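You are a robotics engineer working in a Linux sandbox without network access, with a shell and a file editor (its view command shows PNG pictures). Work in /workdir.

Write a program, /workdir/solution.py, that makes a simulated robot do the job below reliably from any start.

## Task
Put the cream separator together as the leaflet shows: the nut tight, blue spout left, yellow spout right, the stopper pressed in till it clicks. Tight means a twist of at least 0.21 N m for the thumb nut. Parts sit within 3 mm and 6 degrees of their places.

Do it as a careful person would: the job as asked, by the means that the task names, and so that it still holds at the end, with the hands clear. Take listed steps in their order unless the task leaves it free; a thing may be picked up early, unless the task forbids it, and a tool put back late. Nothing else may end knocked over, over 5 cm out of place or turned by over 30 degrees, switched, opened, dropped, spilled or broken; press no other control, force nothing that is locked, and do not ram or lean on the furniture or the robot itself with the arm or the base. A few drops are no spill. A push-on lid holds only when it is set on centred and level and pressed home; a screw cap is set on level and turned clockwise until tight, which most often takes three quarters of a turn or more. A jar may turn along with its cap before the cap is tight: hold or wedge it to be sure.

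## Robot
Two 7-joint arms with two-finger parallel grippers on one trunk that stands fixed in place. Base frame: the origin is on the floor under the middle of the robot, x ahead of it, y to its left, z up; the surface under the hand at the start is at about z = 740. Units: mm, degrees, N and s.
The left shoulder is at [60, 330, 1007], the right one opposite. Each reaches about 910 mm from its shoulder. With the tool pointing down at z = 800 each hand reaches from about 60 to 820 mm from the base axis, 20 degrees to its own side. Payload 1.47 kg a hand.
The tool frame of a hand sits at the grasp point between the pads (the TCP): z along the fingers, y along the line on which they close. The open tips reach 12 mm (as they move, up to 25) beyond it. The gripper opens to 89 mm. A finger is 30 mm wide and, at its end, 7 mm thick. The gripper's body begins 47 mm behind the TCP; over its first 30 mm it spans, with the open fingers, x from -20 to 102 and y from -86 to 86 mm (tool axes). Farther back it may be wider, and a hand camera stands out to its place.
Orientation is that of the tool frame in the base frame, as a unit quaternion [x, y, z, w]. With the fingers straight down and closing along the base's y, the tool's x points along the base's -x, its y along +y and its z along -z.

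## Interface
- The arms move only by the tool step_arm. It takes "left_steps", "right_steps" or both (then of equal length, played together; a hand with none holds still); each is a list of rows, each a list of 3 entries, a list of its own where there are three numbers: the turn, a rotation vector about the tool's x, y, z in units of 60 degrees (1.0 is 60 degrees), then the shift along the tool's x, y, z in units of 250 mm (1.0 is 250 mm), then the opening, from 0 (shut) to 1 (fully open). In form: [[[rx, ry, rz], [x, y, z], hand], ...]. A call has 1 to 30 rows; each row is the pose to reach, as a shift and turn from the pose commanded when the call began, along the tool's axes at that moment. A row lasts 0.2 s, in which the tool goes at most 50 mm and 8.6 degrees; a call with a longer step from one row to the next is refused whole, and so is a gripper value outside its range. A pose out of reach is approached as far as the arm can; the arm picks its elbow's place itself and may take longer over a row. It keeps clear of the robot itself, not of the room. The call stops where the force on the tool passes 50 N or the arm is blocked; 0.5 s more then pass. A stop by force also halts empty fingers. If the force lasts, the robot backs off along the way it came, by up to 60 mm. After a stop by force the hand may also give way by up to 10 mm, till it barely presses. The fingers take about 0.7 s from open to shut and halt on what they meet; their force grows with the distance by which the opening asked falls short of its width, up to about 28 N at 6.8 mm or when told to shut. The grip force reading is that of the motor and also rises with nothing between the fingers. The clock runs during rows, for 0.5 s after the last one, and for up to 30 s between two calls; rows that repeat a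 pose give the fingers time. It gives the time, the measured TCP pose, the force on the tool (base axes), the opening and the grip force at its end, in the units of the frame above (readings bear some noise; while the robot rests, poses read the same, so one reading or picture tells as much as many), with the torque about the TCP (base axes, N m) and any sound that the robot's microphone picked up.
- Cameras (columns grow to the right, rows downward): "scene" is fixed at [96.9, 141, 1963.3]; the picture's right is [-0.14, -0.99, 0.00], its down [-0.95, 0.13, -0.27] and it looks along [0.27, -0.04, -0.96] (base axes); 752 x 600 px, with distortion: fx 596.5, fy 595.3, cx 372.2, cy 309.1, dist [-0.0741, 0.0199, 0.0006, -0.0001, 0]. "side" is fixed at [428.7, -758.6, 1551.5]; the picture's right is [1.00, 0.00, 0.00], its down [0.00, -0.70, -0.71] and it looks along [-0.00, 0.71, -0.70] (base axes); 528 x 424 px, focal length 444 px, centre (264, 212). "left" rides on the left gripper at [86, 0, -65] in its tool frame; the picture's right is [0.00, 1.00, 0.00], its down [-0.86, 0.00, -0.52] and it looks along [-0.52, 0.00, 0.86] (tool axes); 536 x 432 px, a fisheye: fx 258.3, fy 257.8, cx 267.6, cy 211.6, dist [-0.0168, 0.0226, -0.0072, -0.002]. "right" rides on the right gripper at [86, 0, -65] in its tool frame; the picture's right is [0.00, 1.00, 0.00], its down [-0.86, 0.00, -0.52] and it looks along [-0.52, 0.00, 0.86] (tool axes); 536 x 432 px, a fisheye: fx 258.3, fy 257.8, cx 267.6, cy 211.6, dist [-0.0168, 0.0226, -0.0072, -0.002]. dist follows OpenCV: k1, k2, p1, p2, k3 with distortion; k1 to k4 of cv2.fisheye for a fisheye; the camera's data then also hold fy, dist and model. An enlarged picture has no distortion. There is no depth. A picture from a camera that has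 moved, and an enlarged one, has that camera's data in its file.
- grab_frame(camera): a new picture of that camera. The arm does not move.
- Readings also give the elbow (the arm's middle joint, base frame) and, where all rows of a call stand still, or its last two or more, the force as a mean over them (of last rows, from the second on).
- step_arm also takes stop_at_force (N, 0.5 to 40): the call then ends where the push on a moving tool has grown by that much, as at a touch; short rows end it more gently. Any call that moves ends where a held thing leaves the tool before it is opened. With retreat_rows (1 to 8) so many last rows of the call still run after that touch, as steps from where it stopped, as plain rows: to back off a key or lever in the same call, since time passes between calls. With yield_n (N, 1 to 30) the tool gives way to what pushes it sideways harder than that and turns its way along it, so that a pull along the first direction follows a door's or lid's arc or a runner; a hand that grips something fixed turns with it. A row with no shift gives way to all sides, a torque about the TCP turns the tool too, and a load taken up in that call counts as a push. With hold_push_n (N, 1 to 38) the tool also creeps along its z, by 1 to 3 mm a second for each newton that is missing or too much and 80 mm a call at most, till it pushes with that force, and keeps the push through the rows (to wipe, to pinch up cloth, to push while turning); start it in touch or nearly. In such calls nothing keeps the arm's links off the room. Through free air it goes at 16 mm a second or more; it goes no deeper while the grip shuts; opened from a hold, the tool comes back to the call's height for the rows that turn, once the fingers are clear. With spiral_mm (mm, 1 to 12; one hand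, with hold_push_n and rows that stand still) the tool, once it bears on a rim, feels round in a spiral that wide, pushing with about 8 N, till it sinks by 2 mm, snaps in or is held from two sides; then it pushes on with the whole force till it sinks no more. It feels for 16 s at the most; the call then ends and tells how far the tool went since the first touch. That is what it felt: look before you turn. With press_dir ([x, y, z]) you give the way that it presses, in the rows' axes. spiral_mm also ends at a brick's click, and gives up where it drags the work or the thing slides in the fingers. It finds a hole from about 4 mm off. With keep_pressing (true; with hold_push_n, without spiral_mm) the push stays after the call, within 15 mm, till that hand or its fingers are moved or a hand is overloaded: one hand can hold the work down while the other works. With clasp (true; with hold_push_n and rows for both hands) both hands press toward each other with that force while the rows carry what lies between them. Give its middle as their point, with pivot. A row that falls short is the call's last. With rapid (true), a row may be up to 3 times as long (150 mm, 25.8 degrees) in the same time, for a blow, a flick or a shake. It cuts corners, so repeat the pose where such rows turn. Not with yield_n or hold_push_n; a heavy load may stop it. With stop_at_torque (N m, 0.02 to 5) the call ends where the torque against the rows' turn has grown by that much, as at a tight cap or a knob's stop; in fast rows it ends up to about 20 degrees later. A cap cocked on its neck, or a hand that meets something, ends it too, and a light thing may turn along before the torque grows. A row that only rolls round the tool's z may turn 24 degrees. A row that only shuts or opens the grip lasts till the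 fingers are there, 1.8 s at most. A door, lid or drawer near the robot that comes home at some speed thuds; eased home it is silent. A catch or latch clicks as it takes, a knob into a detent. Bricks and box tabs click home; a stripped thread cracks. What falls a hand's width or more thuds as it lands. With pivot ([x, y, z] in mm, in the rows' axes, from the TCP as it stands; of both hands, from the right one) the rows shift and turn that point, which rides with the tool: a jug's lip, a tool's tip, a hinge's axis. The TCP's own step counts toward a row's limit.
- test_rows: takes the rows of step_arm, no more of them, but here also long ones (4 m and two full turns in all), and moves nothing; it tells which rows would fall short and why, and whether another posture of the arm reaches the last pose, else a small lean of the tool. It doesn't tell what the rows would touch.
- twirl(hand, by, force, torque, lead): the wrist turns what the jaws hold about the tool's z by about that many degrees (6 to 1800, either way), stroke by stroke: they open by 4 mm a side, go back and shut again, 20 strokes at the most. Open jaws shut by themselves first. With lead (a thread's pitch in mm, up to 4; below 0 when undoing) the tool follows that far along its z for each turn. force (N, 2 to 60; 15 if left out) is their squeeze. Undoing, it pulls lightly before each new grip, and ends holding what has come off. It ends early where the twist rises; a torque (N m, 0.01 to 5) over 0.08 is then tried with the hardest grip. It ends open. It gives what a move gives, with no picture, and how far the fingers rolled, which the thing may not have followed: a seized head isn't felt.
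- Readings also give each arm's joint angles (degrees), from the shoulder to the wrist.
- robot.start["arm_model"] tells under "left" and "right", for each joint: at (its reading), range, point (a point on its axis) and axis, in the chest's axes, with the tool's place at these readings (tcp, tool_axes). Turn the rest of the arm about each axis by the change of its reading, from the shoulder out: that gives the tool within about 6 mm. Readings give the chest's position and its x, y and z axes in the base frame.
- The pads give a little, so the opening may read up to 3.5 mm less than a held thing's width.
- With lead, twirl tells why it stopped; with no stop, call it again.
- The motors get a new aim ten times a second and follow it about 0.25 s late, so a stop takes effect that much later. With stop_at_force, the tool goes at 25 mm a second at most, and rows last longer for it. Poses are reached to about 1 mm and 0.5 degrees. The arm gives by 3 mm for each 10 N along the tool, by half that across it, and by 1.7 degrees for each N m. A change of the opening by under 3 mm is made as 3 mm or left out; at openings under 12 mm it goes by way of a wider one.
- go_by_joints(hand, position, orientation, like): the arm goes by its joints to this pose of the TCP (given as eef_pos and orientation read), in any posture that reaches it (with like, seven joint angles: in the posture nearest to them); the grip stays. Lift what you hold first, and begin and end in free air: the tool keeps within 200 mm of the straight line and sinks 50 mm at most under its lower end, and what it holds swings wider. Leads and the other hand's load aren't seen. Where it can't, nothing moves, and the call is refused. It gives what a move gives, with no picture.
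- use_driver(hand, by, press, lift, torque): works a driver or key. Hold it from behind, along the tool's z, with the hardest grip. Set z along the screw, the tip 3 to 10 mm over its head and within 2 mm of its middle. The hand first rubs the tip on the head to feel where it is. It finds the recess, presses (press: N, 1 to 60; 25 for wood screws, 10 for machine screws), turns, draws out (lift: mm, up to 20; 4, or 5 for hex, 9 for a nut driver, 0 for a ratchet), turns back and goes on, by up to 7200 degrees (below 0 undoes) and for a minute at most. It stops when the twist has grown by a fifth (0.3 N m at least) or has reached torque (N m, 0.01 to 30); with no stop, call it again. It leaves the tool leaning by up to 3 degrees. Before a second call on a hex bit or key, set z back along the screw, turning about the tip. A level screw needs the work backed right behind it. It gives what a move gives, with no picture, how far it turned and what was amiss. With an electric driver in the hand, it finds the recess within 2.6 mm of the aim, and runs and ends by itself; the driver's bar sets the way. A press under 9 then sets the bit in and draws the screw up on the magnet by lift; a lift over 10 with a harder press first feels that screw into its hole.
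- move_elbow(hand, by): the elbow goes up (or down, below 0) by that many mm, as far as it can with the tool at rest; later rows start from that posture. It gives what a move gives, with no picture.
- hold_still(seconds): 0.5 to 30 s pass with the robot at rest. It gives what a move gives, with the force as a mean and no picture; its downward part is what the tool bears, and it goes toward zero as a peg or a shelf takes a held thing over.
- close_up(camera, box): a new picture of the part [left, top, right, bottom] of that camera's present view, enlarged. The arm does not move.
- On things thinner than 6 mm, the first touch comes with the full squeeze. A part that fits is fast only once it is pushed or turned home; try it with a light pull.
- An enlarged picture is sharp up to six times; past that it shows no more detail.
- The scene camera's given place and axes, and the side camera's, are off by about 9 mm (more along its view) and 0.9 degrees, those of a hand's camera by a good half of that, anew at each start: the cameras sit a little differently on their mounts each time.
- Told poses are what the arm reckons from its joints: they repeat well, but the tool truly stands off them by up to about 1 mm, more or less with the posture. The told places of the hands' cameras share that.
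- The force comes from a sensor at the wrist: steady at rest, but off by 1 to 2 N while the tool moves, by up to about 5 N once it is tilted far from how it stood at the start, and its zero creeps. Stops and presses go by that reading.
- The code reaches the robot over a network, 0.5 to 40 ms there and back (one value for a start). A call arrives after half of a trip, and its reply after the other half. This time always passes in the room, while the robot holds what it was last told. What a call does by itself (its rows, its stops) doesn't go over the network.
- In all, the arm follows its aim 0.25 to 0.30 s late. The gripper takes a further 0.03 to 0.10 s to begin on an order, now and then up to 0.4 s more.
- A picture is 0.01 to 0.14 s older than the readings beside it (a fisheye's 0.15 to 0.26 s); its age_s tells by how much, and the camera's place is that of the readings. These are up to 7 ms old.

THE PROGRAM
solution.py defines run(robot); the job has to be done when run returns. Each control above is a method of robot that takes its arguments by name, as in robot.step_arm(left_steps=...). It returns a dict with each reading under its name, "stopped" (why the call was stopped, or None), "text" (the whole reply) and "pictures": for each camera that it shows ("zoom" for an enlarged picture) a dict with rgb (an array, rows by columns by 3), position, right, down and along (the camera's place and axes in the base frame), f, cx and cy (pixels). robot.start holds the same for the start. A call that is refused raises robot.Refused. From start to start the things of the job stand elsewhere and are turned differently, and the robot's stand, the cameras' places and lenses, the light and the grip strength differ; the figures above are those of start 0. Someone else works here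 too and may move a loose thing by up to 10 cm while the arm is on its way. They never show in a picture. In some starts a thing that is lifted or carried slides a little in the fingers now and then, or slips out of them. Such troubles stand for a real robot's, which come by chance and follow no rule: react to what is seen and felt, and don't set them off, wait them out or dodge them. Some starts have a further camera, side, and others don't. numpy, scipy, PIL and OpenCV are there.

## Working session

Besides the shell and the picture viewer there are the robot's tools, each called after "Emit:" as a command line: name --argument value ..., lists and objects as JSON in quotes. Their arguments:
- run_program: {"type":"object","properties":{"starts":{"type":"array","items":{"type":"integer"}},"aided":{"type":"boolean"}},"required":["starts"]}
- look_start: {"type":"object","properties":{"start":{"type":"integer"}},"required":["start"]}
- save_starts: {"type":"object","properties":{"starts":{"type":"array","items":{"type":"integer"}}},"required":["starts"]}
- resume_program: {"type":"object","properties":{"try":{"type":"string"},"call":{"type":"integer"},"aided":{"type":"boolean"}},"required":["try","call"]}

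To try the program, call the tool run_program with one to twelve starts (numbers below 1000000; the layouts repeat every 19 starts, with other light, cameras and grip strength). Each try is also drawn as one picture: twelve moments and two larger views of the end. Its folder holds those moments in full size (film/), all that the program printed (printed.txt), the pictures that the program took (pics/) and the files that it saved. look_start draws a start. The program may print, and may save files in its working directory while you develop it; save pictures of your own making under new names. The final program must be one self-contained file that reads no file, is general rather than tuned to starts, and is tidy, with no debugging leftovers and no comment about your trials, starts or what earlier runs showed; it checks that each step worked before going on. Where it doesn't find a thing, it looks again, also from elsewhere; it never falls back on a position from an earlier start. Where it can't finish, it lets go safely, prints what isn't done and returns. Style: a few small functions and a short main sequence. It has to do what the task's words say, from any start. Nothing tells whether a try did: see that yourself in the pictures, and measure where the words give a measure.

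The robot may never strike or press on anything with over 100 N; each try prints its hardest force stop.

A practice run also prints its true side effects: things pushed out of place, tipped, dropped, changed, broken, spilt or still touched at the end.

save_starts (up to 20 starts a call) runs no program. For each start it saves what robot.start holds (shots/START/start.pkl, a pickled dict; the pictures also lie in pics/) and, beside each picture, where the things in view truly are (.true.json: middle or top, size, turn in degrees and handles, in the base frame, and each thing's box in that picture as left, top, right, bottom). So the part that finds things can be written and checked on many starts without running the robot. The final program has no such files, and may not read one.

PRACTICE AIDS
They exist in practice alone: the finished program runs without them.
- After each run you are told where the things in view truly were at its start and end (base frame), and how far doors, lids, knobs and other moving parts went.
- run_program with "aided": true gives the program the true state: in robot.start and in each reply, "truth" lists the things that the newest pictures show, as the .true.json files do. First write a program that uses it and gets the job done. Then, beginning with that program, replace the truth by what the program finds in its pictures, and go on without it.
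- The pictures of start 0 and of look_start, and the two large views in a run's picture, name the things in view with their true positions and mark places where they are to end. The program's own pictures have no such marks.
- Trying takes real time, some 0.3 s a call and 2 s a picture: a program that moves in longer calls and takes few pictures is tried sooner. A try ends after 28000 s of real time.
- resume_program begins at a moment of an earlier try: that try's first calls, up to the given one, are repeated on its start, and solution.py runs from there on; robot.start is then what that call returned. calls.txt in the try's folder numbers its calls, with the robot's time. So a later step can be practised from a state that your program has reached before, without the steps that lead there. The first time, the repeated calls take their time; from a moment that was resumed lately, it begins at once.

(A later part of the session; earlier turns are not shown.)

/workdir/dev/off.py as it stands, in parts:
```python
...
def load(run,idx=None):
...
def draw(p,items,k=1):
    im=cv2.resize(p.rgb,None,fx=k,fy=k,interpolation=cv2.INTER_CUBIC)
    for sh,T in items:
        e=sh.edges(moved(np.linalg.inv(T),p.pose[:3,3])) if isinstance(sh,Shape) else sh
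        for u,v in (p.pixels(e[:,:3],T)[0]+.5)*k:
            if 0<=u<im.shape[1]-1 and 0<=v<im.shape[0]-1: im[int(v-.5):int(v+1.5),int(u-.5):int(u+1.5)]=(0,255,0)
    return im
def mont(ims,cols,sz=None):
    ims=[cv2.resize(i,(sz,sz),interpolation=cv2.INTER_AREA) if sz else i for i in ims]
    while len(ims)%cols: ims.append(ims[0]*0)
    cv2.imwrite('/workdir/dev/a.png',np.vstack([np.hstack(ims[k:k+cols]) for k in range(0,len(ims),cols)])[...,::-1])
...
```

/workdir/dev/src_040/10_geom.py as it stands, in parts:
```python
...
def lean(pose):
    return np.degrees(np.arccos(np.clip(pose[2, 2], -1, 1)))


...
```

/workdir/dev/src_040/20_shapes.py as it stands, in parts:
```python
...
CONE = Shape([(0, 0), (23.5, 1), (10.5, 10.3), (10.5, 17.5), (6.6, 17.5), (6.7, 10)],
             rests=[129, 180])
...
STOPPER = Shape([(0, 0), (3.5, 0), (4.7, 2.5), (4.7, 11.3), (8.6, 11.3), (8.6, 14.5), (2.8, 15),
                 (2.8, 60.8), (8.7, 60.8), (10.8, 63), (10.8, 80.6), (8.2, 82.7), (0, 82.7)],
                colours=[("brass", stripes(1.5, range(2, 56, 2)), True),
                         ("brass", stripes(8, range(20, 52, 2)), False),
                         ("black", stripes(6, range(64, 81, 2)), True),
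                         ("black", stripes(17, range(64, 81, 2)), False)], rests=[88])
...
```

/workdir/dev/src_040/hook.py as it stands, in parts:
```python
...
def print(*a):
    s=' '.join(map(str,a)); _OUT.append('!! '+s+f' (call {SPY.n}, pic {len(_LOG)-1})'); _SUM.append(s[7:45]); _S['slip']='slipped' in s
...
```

Emit:
run_program --starts '[122,123,124,125,126,127,128,129,130,131]' --aided false

```text
start 122: the program ran to its end; ended at 1144 s after 637 calls; force stops 0; side effects: none; picture: runs/040_start122/film.png
truly, at the start (base frame, mm): bowl foot middle [316.0, -132.0, 755.0], turned 101.0 degrees; rubber ring middle [357.0, -43.0, 744.0], turned 103.0 degrees; steel cone middle [639.0, 93.0, 749.0], turned -116.0 degrees; steel cone middle [481.0, 71.0, 749.0], turned 97.0 degrees; steel cone middle [327.0, 381.0, 749.0], turned 157.0 degrees; brass cone middle [360.0, 117.0, 749.0], turned -2.0 degrees; bowl hood middle [461.0, 287.0, 768.0], turned 10.0 degrees; blue spout middle [392.0, -294.0, 765.0], turned -112.0 degrees; yellow spout middle [657.0, -321.0, 764.0], turned 22.0 degrees; float chamber middle [339.0, -477.0, 761.0], turned -9.0 degrees; milk float middle [492.0, 368.0, 751.0], turned 91.0 degrees; milk tank middle [543.0, -535.0, 777.0], turned -14.0 degrees; thumb nut middle [558.0, 129.0, 747.0], turned -50.0 degrees; tank stopper middle [628.0, 246.0, 750.0], turned 140.0 degrees; tap block middle [552.0, 238.0, 751.0], turned -58.0 degrees
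truly, at the end (base frame, mm): bowl foot middle [480.0, -50.0, 809.0], turned 119.0 degrees; rubber ring middle [481.0, -51.0, 808.0], turned -40.0 degrees; steel cone middle [480.0, -50.0, 833.0], turned -144.0 degrees; steel cone middle [480.0, -50.0, 824.0], turned -30.0 degrees; steel cone middle [480.0, -50.0, 842.0], turned 86.0 degrees; brass cone middle [480.0, -50.0, 851.0], turned -34.0 degrees; bowl hood middle [480.0, -50.0, 840.0], turned -51.0 degrees; blue spout middle [480.0, -18.0, 816.0], turned 91.0 degrees; yellow spout middle [481.0, -82.0, 859.0], turned -89.0 degrees; float chamber middle [480.0, -50.0, 898.0], turned 22.0 degrees; milk float middle [481.0, -50.0, 900.0], turned 46.0 degrees; milk tank middle [480.0, -50.0, 951.0], turned 46.0 degrees; thumb nut middle [480.0, -50.0, 876.0], turned -54.0 degrees; tank stopper middle [480.0, -50.0, 968.0], turned 42.0 degrees; tap block middle [552.0, 238.0, 751.0], turned -58.0 degrees
(steel cone): the fingers shut to 0.0  | arator is put together. | base [480 -49] elbow 595 1120 real 2330

start 123: the program ran to its end; ended at 1120 s after 625 calls; force stops 0; side effects: none; picture: runs/040_start123/film.png
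truly, at the start (base frame, mm): bowl foot middle [542.0, 166.0, 755.0], turned -29.0 degrees; rubber ring middle [405.0, 365.0, 744.0], turned -76.0 degrees; steel cone middle [750.0, 59.0, 749.0], turned 164.0 degrees; steel cone middle [430.0, 534.0, 749.0], turned -68.0 degrees; steel cone middle [445.0, 264.0, 749.0], turned 166.0 degrees; brass cone middle [644.0, 201.0, 749.0], turned -175.0 degrees; bowl hood middle [497.0, 376.0, 768.0], turned 171.0 degrees; blue spout middle [425.0, -49.0, 765.0], turned 95.0 degrees; yellow spout middle [655.0, -121.0, 764.0], turned -174.0 degrees; float chamber middle [412.0, -458.0, 761.0], turned 72.0 degrees; milk float middle [464.0, 454.0, 751.0], turned 150.0 degrees; milk tank middle [592.0, -428.0, 777.0], turned -70.0 degrees; thumb nut middle [631.0, 380.0, 747.0], turned -156.0 degrees; tank stopper middle [706.0, 233.0, 750.0], turned 71.0 degrees
truly, at the end (base frame, mm): bowl foot middle [530.0, 50.0, 809.0], turned -144.0 degrees; rubber ring middle [530.0, 50.0, 808.0], turned 82.0 degrees; steel cone middle [530.0, 50.0, 842.0], turned 102.0 degrees; steel cone middle [530.0, 50.0, 833.0], turned -135.0 degrees; steel cone middle [530.0, 50.0, 824.0], turned 164.0 degrees; brass cone middle [530.0, 50.0, 851.0], turned 102.0 degrees; bowl hood middle [530.0, 50.0, 840.0], turned 123.0 degrees; blue spout middle [530.0, 82.0, 816.0], turned 90.0 degrees; yellow spout middle [531.0, 18.0, 859.0], turned -90.0 degrees; float chamber middle [530.0, 50.0, 898.0], turned 132.0 degrees; milk float middle [530.0, 50.0, 900.0], turned 105.0 degrees; milk tank middle [530.0, 51.0, 951.0], turned -25.0 degrees; thumb nut middle [530.0, 50.0, 875.0], turned -122.0 degrees; tank stopper middle [530.0, 51.0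, 968.0], turned 47.0 degrees
(brass cone): it slipped out of the fi | arator is put together. | base [531 50] elbow 419 1133 real 2355

start 124: the program ran to its end; ended at 1192 s after 666 calls; force stops 0; side effects: none; picture: runs/040_start124/film.png
truly, at the start (base frame, mm): bowl foot middle [636.0, 164.0, 755.0], turned -59.0 degrees; rubber ring middle [368.0, 26.0, 744.0], turned -95.0 degrees; steel cone middle [372.0, 361.0, 749.0], turned 148.0 degrees; steel cone middle [427.0, 138.0, 749.0], turned 104.0 degrees; steel cone middle [429.0, 264.0, 749.0], turned -133.0 degrees; brass cone middle [546.0, 375.0, 749.0], turned -106.0 degrees; bowl hood middle [376.0, 461.0, 768.0], turned 78.0 degrees; blue spout middle [359.0, -220.0, 765.0], turned -86.0 degrees; yellow spout middle [607.0, -132.0, 764.0], turned 6.0 degrees; float chamber middle [371.0, -476.0, 761.0], turned 117.0 degrees; milk float middle [503.0, 140.0, 751.0], turned -35.0 degrees; milk tank middle [558.0, -437.0, 777.0], turned -66.0 degrees; thumb nut middle [504.0, 301.0, 747.0], turned 127.0 degrees; tank stopper middle [599.0, 78.0, 757.0], turned 134.0 degrees; tap block middle [620.0, 260.0, 751.0], turned -90.0 degrees
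truly, at the end (base frame, mm): bowl foot middle [480.0, -1.0, 809.0], turned -31.0 degrees; rubber ring middle [480.0, 0.0, 808.0], turned 31.0 degrees; steel cone middle [480.0, 0.0, 842.0], turned 118.0 degrees; steel cone middle [480.0, -1.0, 824.0], turned 119.0 degrees; steel cone middle [480.0, -1.0, 833.0], turned -150.0 degrees; brass cone middle [480.0, 0.0, 851.0], turned -140.0 degrees; bowl hood middle [480.0, 0.0, 840.0], turned 15.0 degrees; blue spout middle [480.0, 33.0, 816.0], turned 90.0 degrees; yellow spout middle [481.0, -32.0, 859.0], turned -90.0 degrees; float chamber middle [480.0, 0.0, 898.0], turned 162.0 degrees; milk float middle [480.0, -1.0, 900.0], turned -52.0 degrees; milk tank middle [480.0, 1.0, 951.0], turned -22.0 degrees; thumb nut middle [480.0, 0.0, 875.0], turned 75.0 degrees; tank stopper middle [480.0, 1.0, 968.0], turned -167.0 degrees
arator is put together. | base [480 -1] elbow 444 1111 real 2432

start 125: the program ran to its end; ended at 1110 s after 606 calls; force stops 0; side effects: none; picture: runs/040_start125/film.png
truly, at the start (base frame, mm): bowl foot middle [477.0, 21.0, 755.0], turned -137.0 degrees; rubber ring middle [491.0, 174.0, 744.0], turned -80.0 degrees; steel cone middle [433.0, 338.0, 749.0], turned 23.0 degrees; steel cone middle [488.0, -128.0, 749.0], turned -109.0 degrees; steel cone middle [763.0, 143.0, 749.0], turned 40.0 degrees; brass cone middle [795.0, -109.0, 749.0], turned 21.0 degrees; bowl hood middle [575.0, 304.0, 768.0], turned 6.0 degrees; blue spout middle [492.0, -303.0, 765.0], turned -113.0 degrees; yellow spout middle [680.0, -375.0, 764.0], turned -1.0 degrees; float chamber middle [478.0, -500.0, 761.0], turned 1.0 degrees; milk float middle [735.0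, 379.0, 751.0], turned 86.0 degrees; milk tank middle [665.0, -549.0, 777.0], turned -98.0 degrees; thumb nut middle [653.0, 223.0, 747.0], turned -77.0 degrees; tank stopper middle [627.0, 110.0, 792.0], turned -123.0 degrees; tap block middle [627.0, 110.0, 751.0], turned -123.0 degrees
truly, at the end (base frame, mm): bowl foot middle [580.0, -50.0, 809.0], turned -105.0 degrees; rubber ring middle [580.0, -50.0, 808.0], turned -41.0 degrees; steel cone middle [580.0, -50.0, 824.0], turned 9.0 degrees; steel cone middle [580.0, -50.0, 833.0], turned -79.0 degrees; steel cone middle [580.0, -51.0, 842.0], turned 10.0 degrees; brass cone middle [580.0, -50.0, 851.0], turned -15.0 degrees; bowl hood middle [581.0, -50.0, 840.0], turned -29.0 degrees; blue spout middle [581.0, -18.0, 816.0], turned 90.0 degrees; yellow spout middle [579.0, -81.0, 859.0], turned -91.0 degrees; float chamber middle [580.0, -49.0, 898.0], turned 47.0 degrees; milk float middle [581.0, -50.0, 900.0], turned 43.0 degrees; milk tank middle [581.0, -50.0, 951.0], turned -83.0 degrees; thumb nut middle [580.0, -50.0, 876.0], turned -34.0 degrees; tank stopper middle [581.0, -50.0, 968.0], turned -134.0 degrees
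(milk float): it is no longer where it | arator is put together. | base [580 -50] elbow 508 1110 real 2273

start 126: the program ran to its end; ended at 1100 s after 614 calls; force stops 0; side effects: none; picture: runs/040_start126/film.png
truly, at the start (base frame, mm): bowl foot middle [287.0, 63.0, 755.0], turned -28.0 degrees; rubber ring middle [365.0, 403.0, 744.0], turned 91.0 degrees; steel cone middle [376.0, 271.0, 749.0], turned -148.0 degrees; steel cone middle [311.0, -34.0, 749.0], turned 160.0 degrees; steel cone middle [538.0, 305.0, 749.0], turned 168.0 degrees; brass cone middle [530.0, 85.0, 749.0], turned 103.0 degrees; bowl hood middle [269.0, 428.0, 768.0], turned -42.0 degrees; blue spout middle [303.0, -250.0, 765.0], turned -85.0 degrees; yellow spout middle [483.0, -294.0, 764.0], turned 173.0 degrees; float chamber middle [337.0, -453.0, 761.0], turned -159.0 degrees; milk float middle [299.0, 193.0, 751.0], turned 8.0 degrees; milk tank middle [691.0, -375.0, 777.0], turned 137.0 degrees; thumb nut middle [458.0, 121.0, 747.0], turned 37.0 degrees; tank stopper middle [653.0, 205.0, 750.0], turned -122.0 degrees; tap block middle [570.0, 210.0, 751.0], turned -90.0 degrees
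truly, at the end (base frame, mm): bowl foot middle [430.0, -51.0, 809.0], turned -58.0 degrees; rubber ring middle [430.0, -50.0, 808.0], turned -162.0 degrees; steel cone middle [430.0, -50.0, 842.0], turned 178.0 degrees; steel cone middle [431.0, -50.0, 824.0], turned 126.0 degrees; steel cone middle [430.0, -50.0, 833.0], turned 103.0 degrees; brass cone middle [430.0, -50.0, 851.0], turned 86.0 degrees; bowl hood middle [431.0, -50.0, 840.0], turned -89.0 degrees; blue spout middle [431.0, -18.0, 816.0], turned 90.0 degrees; yellow spout middle [431.0, -82.0, 859.0], turned -89.0 degrees; float chamber middle [430.0, -50.0, 898.0], turned -173.0 degrees; milk float middle [430.0, -49.0, 900.0], turned -8.0 degrees; milk tank middle [430.0, -51.0, 951.0], turned -165.0 degrees; thumb nut middle [430.0, -50.0, 876.0], turned 120.0 degrees; tank stopper middle [430.0, -51.0, 968.0], turned -140.0 degrees; tap block middle [570.0, 210.0, 751.0], turned -90.0 degrees
arator is put together. | base [430 -50] elbow 479 1188 real 2292

start 127: the program ran to its end; ended at 1483 s after 759 calls; force stops 0; side effects: sr top cone on the floor; picture: runs/040_start127/film.png
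truly, at the start (base frame, mm): bowl foot middle [265.0, 281.0, 755.0], turned 154.0 degrees; rubber ring middle [330.0, 597.0, 744.0], turned -135.0 degrees; steel cone middle [638.0, 209.0, 749.0], turned 34.0 degrees; steel cone middle [472.0, 550.0, 749.0], turned -129.0 degrees; steel cone middle [390.0, 287.0, 749.0], turned 134.0 degrees; brass cone middle [272.0, 128.0, 749.0], turned -67.0 degrees; bowl hood middle [326.0, 393.0, 768.0], turned 163.0 degrees; blue spout middle [319.0, -69.0, 765.0], turned -66.0 degrees; yellow spout middle [675.0, 10.0, 764.0], turned -41.0 degrees; float chamber middle [455.0, -273.0, 761.0], turned -170.0 degrees; milk float middle [529.0, 265.0, 751.0], turned 59.0 degrees; milk tank middle [675.0, -353.0, 777.0], turned 31.0 degrees; thumb nut middle [415.0, 374.0, 747.0], turned 20.0 degrees; tank stopper middle [558.0, 415.0, 750.0], turned 127.0 degrees; tap block middle [491.0, 417.0, 751.0], turned -93.0 degrees
truly, at the end (base frame, mm): 
(bowl foot): the fingers shut to 0.0 m | (rubber ring): it slipped out of the f | (steel cone): it slipped out of the fi | (brass cone): it slipped out of the fi | (brass cone): it is nowhere to be seen | (brass cone): it is nowhere to be seen | (brass cone): it is nowhere to be seen | (brass cone): it is nowhere to be seen | (brass cone): it is nowhere to be seen | (brass cone): it is nowhere to be seen | (brass cone): it is nowhere to be seen | e: put_on (brass cone), put_on (bowl h | base [430 100] elbow 570 1161 real 4093

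start 128: the program ran to its end; ended at 1737 s after 945 calls; force stops 0; side effects: none; picture: runs/040_start128/film.png
truly, at the start (base frame, mm): bowl foot middle [300.0, 231.0, 755.0], turned -26.0 degrees; rubber ring middle [411.0, 256.0, 744.0], turned -22.0 degrees; steel cone middle [323.0, 116.0, 749.0], turned 128.0 degrees; steel cone middle [563.0, 411.0, 749.0], turned -32.0 degrees; steel cone middle [397.0, 373.0, 749.0], turned -119.0 degrees; brass cone middle [507.0, 170.0, 749.0], turned 124.0 degrees; bowl hood middle [302.0, 454.0, 768.0], turned 68.0 degrees; blue spout middle [311.0, -39.0, 765.0], turned 77.0 degrees; yellow spout middle [576.0, -87.0, 764.0], turned 33.0 degrees; float chamber middle [302.0, -222.0, 761.0], turned 18.0 degrees; milk float middle [475.0, 518.0, 751.0], turned -31.0 degrees; milk tank middle [486.0, -353.0, 777.0], turned 120.0 degrees; thumb nut middle [507.0, 289.0, 747.0], turned -112.0 degrees; tank stopper middle [627.0, 296.0, 750.0], turned -22.0 degrees; tap block middle [570.0, 310.0, 751.0], turned -90.0 degrees; separator leaflet middle [788.0, 423.0, 873.0], turned -91.0 degrees
truly, at the end (base frame, mm): bowl foot middle [430.0, 50.0, 809.0], turned -43.0 degrees; rubber ring middle [429.0, 50.0, 808.0], turned 127.0 degrees; steel cone middle [430.0, 50.0, 824.0], turned 157.0 degrees; steel cone middle [430.0, 50.0, 842.0], turned -99.0 degrees; steel cone middle [430.0, 50.0, 833.0], turned -160.0 degrees; brass cone middle [430.0, 50.0, 851.0], turned -8.0 degrees; bowl hood middle [430.0, 49.0, 840.0], turned 11.0 degrees; blue spout middle [430.0, 82.0, 816.0], turned 90.0 degrees; yellow spout middle [430.0, 19.0, 859.0], turned -89.0 degrees; float chamber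 middle [430.0, 51.0, 898.0], turned -11.0 degrees; milk float middle [430.0, 49.0, 900.0], turned -91.0 degrees; milk tank middle [430.0, 50.0, 951.0], turned 180.0 degrees; thumb nut middle [430.0, 50.0, 876.0], turned -77.0 degrees; tank stopper middle [430.0, 50.0, 968.0], turned -131.0 degrees; tap block middle [570.0, 310.0, 751.0], turned -90.0 degrees
(steel cone): it slipped out of the fi | (steel cone): it does not stand up | (steel cone): it does not stand up | (steel cone): it slipped out of the fi | (blue spout): it slipped out of the fi | (tank stopper): the other hand met som | arator is put together. | base [428 51] elbow 471 1167 real 2907

start 129: the program ran to its end; ended at 1227 s after 705 calls; force stops 0; side effects: none; picture: runs/040_start129/film.png
truly, at the start (base frame, mm): bowl foot middle [280.0, 7.0, 755.0], turned -129.0 degrees; rubber ring middle [325.0, -158.0, 744.0], turned -58.0 degrees; steel cone middle [385.0, 34.0, 749.0], turned 66.0 degrees; steel cone middle [378.0, 368.0, 749.0], turned 9.0 degrees; steel cone middle [289.0, 193.0, 749.0], turned 55.0 degrees; brass cone middle [634.0, -75.0, 749.0], turned -85.0 degrees; bowl hood middle [371.0, 182.0, 768.0], turned 96.0 degrees; blue spout middle [306.0, -317.0, 765.0], turned -93.0 degrees; yellow spout middle [574.0, -226.0, 764.0], turned -169.0 degrees; float chamber middle [397.0, -556.0, 761.0], turned -73.0 degrees; milk float middle [496.0, 329.0, 751.0], turned -39.0 degrees; milk tank middle [666.0, -500.0, 777.0], turned -91.0 degrees; thumb nut middle [439.0, 197.0, 747.0], turned 110.0 degrees; tank stopper middle [584.0, 31.0, 750.0], turned 43.0 degrees; tap block middle [570.0, 160.0, 751.0], turned -90.0 degrees
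truly, at the end (base frame, mm): bowl foot middle [430.0, -100.0, 809.0], turned -166.0 degrees; rubber ring middle [430.0, -101.0, 808.0], turned -175.0 degrees; steel cone middle [431.0, -100.0, 833.0], turned 47.0 degrees; steel cone middle [430.0, -100.0, 842.0], turned -54.0 degrees; steel cone middle [430.0, -100.0, 824.0], turned 19.0 degrees; brass cone middle [430.0, -100.0, 851.0], turned -84.0 degrees; bowl hood middle [430.0, -100.0, 840.0], turned 81.0 degrees; blue spout middle [430.0, -69.0, 816.0], turned 90.0 degrees; yellow spout middle [430.0, -132.0, 859.0], turned -90.0 degrees; float chamber middle [430.0, -101.0, 898.0], turned 2.0 degrees; milk float middle [431.0, -100.0, 900.0], turned -86.0 degrees; milk tank middle [430.0, -100.0, 951.0], turned -121.0 degrees; thumb nut middle [430.0, -100.0, 876.0], turned 133.0 degrees; tank stopper middle [430.0, -100.0, 968.0], turned 42.0 degrees
(bowl foot): it slipped out of the fin | (thumb nut): it slipped out of the fin | (blue spout): it slipped out of the fi | (milk tank): it is no longer where it  | arator is put together. | base [431 -101] elbow 443 1156 real 2458

start 130: the program ran to its end; ended at 1221 s after 679 calls; force stops 0; side effects: none; picture: runs/040_start130/film.png
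truly, at the start (base frame, mm): bowl foot middle [278.0, 387.0, 755.0], turned 127.0 degrees; rubber ring middle [296.0, 221.0, 744.0], turned -92.0 degrees; steel cone middle [628.0, 159.0, 749.0], turned -104.0 degrees; steel cone middle [588.0, 430.0, 749.0], turned 56.0 degrees; steel cone middle [383.0, 339.0, 749.0], turned 15.0 degrees; brass cone middle [477.0, 297.0, 749.0], turned 52.0 degrees; bowl hood middle [412.0, 186.0, 768.0], turned -25.0 degrees; blue spout middle [343.0, -179.0, 765.0], turned -177.0 degrees; yellow spout middle [592.0, -143.0, 764.0], turned 75.0 degrees; float chamber middle [316.0, -376.0, 761.0], turned -55.0 degrees; milk float middle [339.0, 505.0, 751.0], turned 126.0 degrees; milk tank middle [510.0, -399.0, 777.0], turned 137.0 degrees; thumb nut middle [539.0, 156.0, 747.0], turned -172.0 degrees; tank stopper middle [642.0, 295.0, 750.0], turned -43.0 degrees; tap block middle [570.0, 310.0, 751.0], turned -90.0 degrees; separator leaflet middle [818.0, 279.0, 873.0], turned -93.0 degrees
truly, at the end (base frame, mm): bowl foot middle [431.0, 50.0, 809.0], turned 82.0 degrees; rubber ring middle [431.0, 50.0, 808.0], turned -129.0 degrees; steel cone middle [430.0, 49.0, 833.0], turned -94.0 degrees; steel cone middle [431.0, 49.0, 842.0], turned 5.0 degrees; steel cone middle [430.0, 50.0, 824.0], turned -4.0 degrees; brass cone middle [430.0, 49.0, 851.0], turned 6.0 degrees; bowl hood middle [430.0, 50.0, 840.0], turned -117.0 degrees; blue spout middle [431.0, 82.0, 816.0], turned 89.0 degrees; yellow spout middle [430.0, 17.0, 859.0], turned -89.0 degrees; float chamber middle [430.0, 50.0, 898.0], turned -69.0 degrees; milk float middle [431.0, 50.0, 900.0], turned 81.0 degrees; milk tank middle [430.0, 51.0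, 951.0], turned -163.0 degrees; thumb nut middle [430.0, 50.0, 876.0], turned 115.0 degrees; tank stopper middle [430.0, 51.0, 968.0], turned 127.0 degrees; tap block middle [570.0, 310.0, 751.0], turned -90.0 degrees
(bowl hood): it slipped out of the fin | (tank stopper): it slipped out of the  | (tank stopper): it slipped out of the  | arator is put together. | base [430 50] elbow 479 1136 real 2426

start 131: the program ran to its end; ended at 1231 s after 676 calls; force stops 0; side effects: none; picture: runs/040_start131/film.png
truly, at the start (base frame, mm): bowl foot middle [374.0, 244.0, 755.0], turned -162.0 degrees; rubber ring middle [374.0, 131.0, 744.0], turned -128.0 degrees; steel cone middle [470.0, -159.0, 749.0], turned -123.0 degrees; steel cone middle [467.0, 221.0, 749.0], turned 21.0 degrees; steel cone middle [626.0, 334.0, 749.0], turned -170.0 degrees; brass cone middle [410.0, 361.0, 749.0], turned 14.0 degrees; bowl hood middle [498.0, 472.0, 768.0], turned 34.0 degrees; blue spout middle [353.0, -211.0, 765.0], turned -87.0 degrees; yellow spout middle [617.0, -158.0, 764.0], turned 50.0 degrees; float chamber middle [420.0, -447.0, 761.0], turned 106.0 degrees; milk float middle [470.0, 134.0, 751.0], turned -60.0 degrees; milk tank middle [671.0, -407.0, 777.0], turned 152.0 degrees; thumb nut middle [643.0, 59.0, 747.0], turned 138.0 degrees; tank stopper middle [720.0, 180.0, 750.0], turned 159.0 degrees; tap block middle [620.0, 260.0, 751.0], turned -90.0 degrees; separator leaflet middle [836.0, 239.0, 873.0], turned -77.0 degrees
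truly, at the end (base frame, mm): bowl foot middle [480.0, 0.0, 809.0], turned 169.0 degrees; rubber ring middle [480.0, 0.0, 808.0], turned -34.0 degrees; steel cone middle [480.0, -1.0, 824.0], turned -136.0 degrees; steel cone middle [480.0, 0.0, 833.0], turned 8.0 degrees; steel cone middle [480.0, -1.0, 842.0], turned 87.0 degrees; brass cone middle [480.0, -1.0, 851.0], turned -14.0 degrees; bowl hood middle [480.0, -1.0, 841.0], turned -25.0 degrees; blue spout middle [481.0, 31.0, 816.0], turned 90.0 degrees; yellow spout middle [480.0, -32.0, 859.0], turned -89.0 degrees; float chamber middle [480.0, -1.0, 898.0], turned 166.0 degrees; milk float middle [481.0, 0.0, 900.0], turned -73.0 degrees; milk tank middle [480.0, 0.0, 951.0], turned -165.0 degrees; thumb nut middle [480.0, 0.0, 876.0], turned -123.0 degrees; tank stopper middle [480.0, 0.0, 968.0], turned -98.0 degrees
(milk tank): it slipped out of the fin | arator is put together. | base [480 -0] elbow 403 1114 real 2464
```

```bash
cd /workdir
cp -r src dev/src_040; python dev/sm.py '040*' | cut -c1-150 | uniq -w 30 | grep -v 'tube\|check_sp'; sed -n '/== put_on brass/,+8p' runs/040_start127/dbg.txt | cut -c1-150
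```

```text
# 122 L 8
== steel cone call 216
!! put_on (steel cone): the fingers shut to 0 mm and not to 21 mm (call 236, pic 45)
# 123 L 9
== brass cone call 243
  call 263: None stopped in row 6 (left hand): the held thing left the tool; the commanded pose is now the measured one
!! put_on (brass cone): it slipped out of the fingers (call 263, pic 51)
  lies 
== milk tank call 515
 inspect p107 ev93 d[-0.7 2.5 0.2 0.0 0.0 0.0]
 inspect p108 ev91 d[-0.7 2.4 0 0 0 0]
# 124 L 10
== free_stopper milk tank call 513
 cost 105.25701161275626
# 125 L 11
== milk float call 453
!! put_on (milk float): it is no longer where it was (call 471, pic 91)
# 126 L 12
# 127 L 13
== bowl foot call 85
!! put_on (bowl foot): the fingers shut to 0 mm and not to 48.6 mm (call 108, pic 20)
== rubber ring call 143
  call 166: thud stopped in row 7 (left hand): the held thing left the tool; the commanded pose is now the measured one
!! put_on (rubber ring): it slipped out of the fingers (call 166, pic 30)
  lies 
== steel cone call 234
  call 254: None stopped in row 6 (left hand): the held thing left the tool; the commanded pose is now the measured one
!! put_on (steel cone): it slipped out of the fingers (call 254, pic 47)
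  lies 
== brass cone call 317
  call 338: None stopped in row 5 (right hand): the held thing left the tool; the commanded pose is now the measured one
!! put_on (brass cone): it slipped out of the fingers (call 338, pic 63)
  call 339: thud None
  lies 
!! put_on (brass cone): it is nowhere to be seen (call 408, pic 78)
!! Not done: put_on (brass cone), put_on (bowl hood), put_on (thumb nut), tighten (thumb nut), free_float (milk float), put_on (blue spout), put_on (y
# 128 L 14
== steel cone call 215
  call 236: thud stopped in row 6 (left hand): the held thing left the tool; the commanded pose is now the measured one
!! put_on (steel cone): it slipped out of the fingers (call 236, pic 44)
  lies 
 turn left [556.7 183.2 769.2] -120 138 [444.3 248.0 768.9] 57 150
 turn left [430.1 218.5 773.2] -12 168 [432.6 367.8 766.0] 89 120
 turn left [452.6 400.0 773.2] -9 168 [432.6 367.8 766.0] 89 120
 turn left [452.4 396.5 773.2] -9 168 [432.6 367.8 766.0] 89 120
!! put_on (steel cone): it does not stand up (call 346, pic 61)
 turn left [450.4 395.3 773.2] -8 168 [432.6 367.8 766.0] 89 120
 turn left [452.7 396.5 773.2] -9 168 [432.6 367.8 766.0] 89 120
 turn left [455.6 393.3 773.2] -8 168 [432.6 367.8 766.0] 89 120
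 turn left [449.9 397.0 773.2] -9 168 [432.6 367.8 766.0] 89 120
!! put_on (steel cone): it does not stand up (call 451, pic 77)
 turn left [447.8 399.9 773.2] -9 168 [432.6 367.8 766.0] 89 120
 turn left [447.5 395.2 773.2] -8 168 [432.6 367.8 766.0] 89 120
  call 500: thud stopped in row 9 (left hand): the held thing left the tool; the commanded pose is now the measured one
!! put_on (steel cone): it slipped out of the fingers (call 500, pic 85)
  lies 
== blue spout call 636
  call 656: None stopped in row 5 (left hand): the held thing left the tool; the commanded pose is now the measured one
!! put_on (blue spout): it slipped out of the fingers (call 656, pic 114)
  lies 
== tank stopper call 837
!! put_on (tank stopper): the other hand met something on its way to the knob (call 867, pic 154)
# 129 L 15
== bowl foot call 87
  call 109: None stopped in row 5 (right hand): the held thing left the tool; the commanded pose is now the measured one
!! put_on (bowl foot): it slipped out of the fingers (call 109, pic 20)
  lies 
== thumb nut call 334
  call 354: None stopped in row 6 (left hand): the held thing left the tool; the commanded pose is now the measured one
!! put_on (thumb nut): it slipped out of the fingers (call 354, pic 67)
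  lies 
== blue spout call 401
  call 422: None stopped in row 5 (left hand): the held thing left the tool; the commanded pose is now the measured one
!! put_on (blue spout): it slipped out of the fingers (call 422, pic 78)
  lies 
== milk tank call 579
!! put_on (milk tank): it is no longer where it was (call 597, pic 113)
# 130 L 16
== rubber ring call 118
  test: right hand would fall short: row 3 (row 3: the arm would meet the other arm; short by 43.0 mm and 0 degrees; another posture of the arm reache
== brass cone call 248
 inspect p53 ev19 d[1.2 -0.5 3.0 0.5 -0.5 0.0]
 inspect p54 ev18 d[0.3 0.2 1.5 0.7 -0.1 0]
== bowl hood call 281
  call 303: thud stopped in row 9 (right hand): the held thing left the tool; the commanded pose is now the measured one
!! put_on (bowl hood): it slipped out of the fingers (call 303, pic 58)
  lies 
== tank stopper call 560
  call 582: thud stopped in row 17 (left hand): the held thing left the tool; the commanded pose is now the measured one
!! put_on (tank stopper): it slipped out of the fingers (call 582, pic 112)
  lies 
  call 604: None stopped in row 5 (left hand): the held thing left the tool; the commanded pose is now the measured one
!! put_on (tank stopper): it slipped out of the fingers (call 604, pic 116)
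  lies 
# 131 L 17
== free_stopper milk tank call 514
 cost 71.00972644888618
== milk tank call 551
  call 573: thud stopped in row 7 (right hand): the held thing left the tool; the commanded pose is now the measured one
!! put_on (milk tank): it slipped out of the fingers (call 573, pic 109)
  lies 
== put_on brass cone call 317 t 516 cpu 250
 confirm p62 ev28 d[0.1 0.1 0.0 0.0 0.0 0.0]
 plan right tw-5 tilt0 [273 128 776] tw11 tilt0 [430 100 879]
 hover p63 ev32 d[-0.3 -0.1 0.0 0.0 0.0 0.0]
  call 338: None stopped in row 5 (right hand): the held thing left the tool; the commanded pose is now the measured one
!! put_on (brass cone): it slipped out of the fingers (call 338, pic 63)
  call 339: thud None
  lies 
 elbow left -186 [16.0 -58.0 38.0 157.0 20.0 65.0 45.0] [43.0 -47.0 15.0 158.0 -4.0 61.0 67.0]
```

```bash
cd /workdir; ls runs/040_start128 | head; sed -n '/call 236:/,+22p' runs/040_start128/dbg.txt | grep -v elbow | cut -c1-150; sed -n '/== put_on tank stopper/,+16p' runs/040_start128/dbg.txt | cut -c1-150; sed -n '295,325p' runs/040_start128/calls.txt | cut -c1-150
```

```text
calls.txt
dbg.txt
film
film.png
log.pkl
pics
printed.txt
solution.py
  call 236: thud stopped in row 6 (left hand): the held thing left the tool; the commanded pose is now the measured one
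!! put_on (steel cone): it slipped out of the fingers (call 236, pic 44)
  lies 
 confirm p48 ev20 d[-0.7 -1.5 0.0 1.9 180.0 -0.0]
 turn left [556.7 183.2 769.2] -120 138 [444.3 248.0 768.9] 57 150
 hover p49 ev21 d[0.7 -1.3 0.0 0.0 0.0 -4.4]
 confirm p52 ev22 d[-0.1 -0.1 0.0 13.0 179.5 -0.0]
 turn left [430.1 218.5 773.2] -12 168 [432.6 367.8 766.0] 89 120
 hover p53 ev17 d[0.3 -0.2 0.0 0.0 0.0 -1.2]
 confirm p56 ev27 d[-0.1 0.3 0.0 -2.0 180.0 0.0]
 turn left [452.6 400.0 773.2] -9 168 [432.6 367.8 766.0] 89 120
 hover p57 ev16 d[0.2 0.0 0.0 0.0 -0.0 -5.7]
 confirm p60 ev28 d[-0.2 0.1 0.0 15.8 179.3 -0.0]
 turn left [452.4 396.5 773.2] -9 168 [432.6 367.8 766.0] 89 120
 hover p61 ev16 d[0.4 -0.1 0.0 0.0 0.0 -5.8]
!! put_on (steel cone): it does not stand up (call 346, pic 61)
 confirm p64 ev28 d[-0.3 -0.0 0.0 7.7 179.8 -0.0]
 turn left [450.4 395.3 773.2] -8 168 [432.6 367.8 766.0] 89 120
 hover p65 ev15 d[0.1 -0.0 0.0 0.0 0.0 -8.0]
== put_on tank stopper call 837 t 1552 cpu 552
 confirm p153 ev23 d[-2.7 0.6 -0.0 -0.0 0.0 -3.8]
 cost 15.102316299246915
 plan left tw74 tilt-22 [625 303 771]
 hover p154 ev26 d[2.2 -1.7 0.0 0.0 -0.0 1.0]
!! put_on (tank stopper): the other hand met something on its way to the knob (call 867, pic 154)
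 confirm p157 ev23 d[-2.5 0.8 0.0 -0.0 0.0 -3.7]
 cost 14.292906468513875
 plan left tw78 tilt-15 [625 306 770]
 hover p158 ev27 d[2.2 -1.0 0.0 -0.0 0.0 1.0]
 held p159 ev24 d[-0.1 -1.5 0.7 0.0 0.0 0.0] w22.0
 lower [-0.2 0.6 0.7]
 inspect p160 ev29 d[-0.8 -0.2 -0.2 0.0 0.0 -0.0]
== press_home tank stopper call 920 t 1706 cpu 570
  call 927: snap None
 press 15 [0.8 -0.2 -0.9] True
 inspect p161 ev26 d[0.4 0.4 -0.5 0.0 0.0 -0.0]
295 499.7 s test_rows
296 503.1 s step_arm
297 504.3 s move_elbow
298 505.4 s hold_still
299 505.4 s close_up
300 514.5 s test_rows
301 516.3 s step_arm
302 517.3 s hold_still
303 517.3 s close_up
304 517.4 s test_rows
305 519.4 s step_arm
306 520.4 s hold_still
307 520.4 s close_up
308 527.8 s test_rows
309 529.5 s step_arm
310 531.1 s step_arm
311 532.1 s hold_still
312 532.1 s close_up
313 535.5 s step_arm
314 537.0 s step_arm
315 540.2 s step_arm
316 544.4 s step_arm
317 546.4 s step_arm
318 548.0 s step_arm
319 548.9 s step_arm
320 551.3 s step_arm
321 551.3 s test_rows
322 554.7 s step_arm
323 555.8 s move_elbow
324 556.8 s hold_still
325 556.8 s close_up
```

```bash
cd /workdir/dev; cat > t.py <<'EOF'
from off import *
ims=[]
idx=[48,49,52,53,55,56,57,153,154]
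A,P=load('040_start128',idx)
for i in idx:
    p=P[i]; f=p.fits or P[56].fits; ims.append(draw(p,[(STOPPER if i>100 else CONE,f[0][1])])); print(i,lean(f[0][1]),f[0][1][:3,3])
mont(ims,3,420)
EOF
python t.py
```

```text
48 179.99999914622634 [550.97 173.35 757.5 ]
49 179.99999914622634 [551.72 172.03 757.5 ]
52 180.0 [427.02 220.3  757.5 ]
53 180.0 [427.3  220.14 757.5 ]
55 180.0 [449.09 400.02 757.5 ]
56 180.0 [449.09 400.02 757.5 ]
57 180.0 [449.3  400.06 757.5 ]
153 88.0 [616.98 256.18 748.59]
154 88.0 [619.21 254.53 748.59]
```

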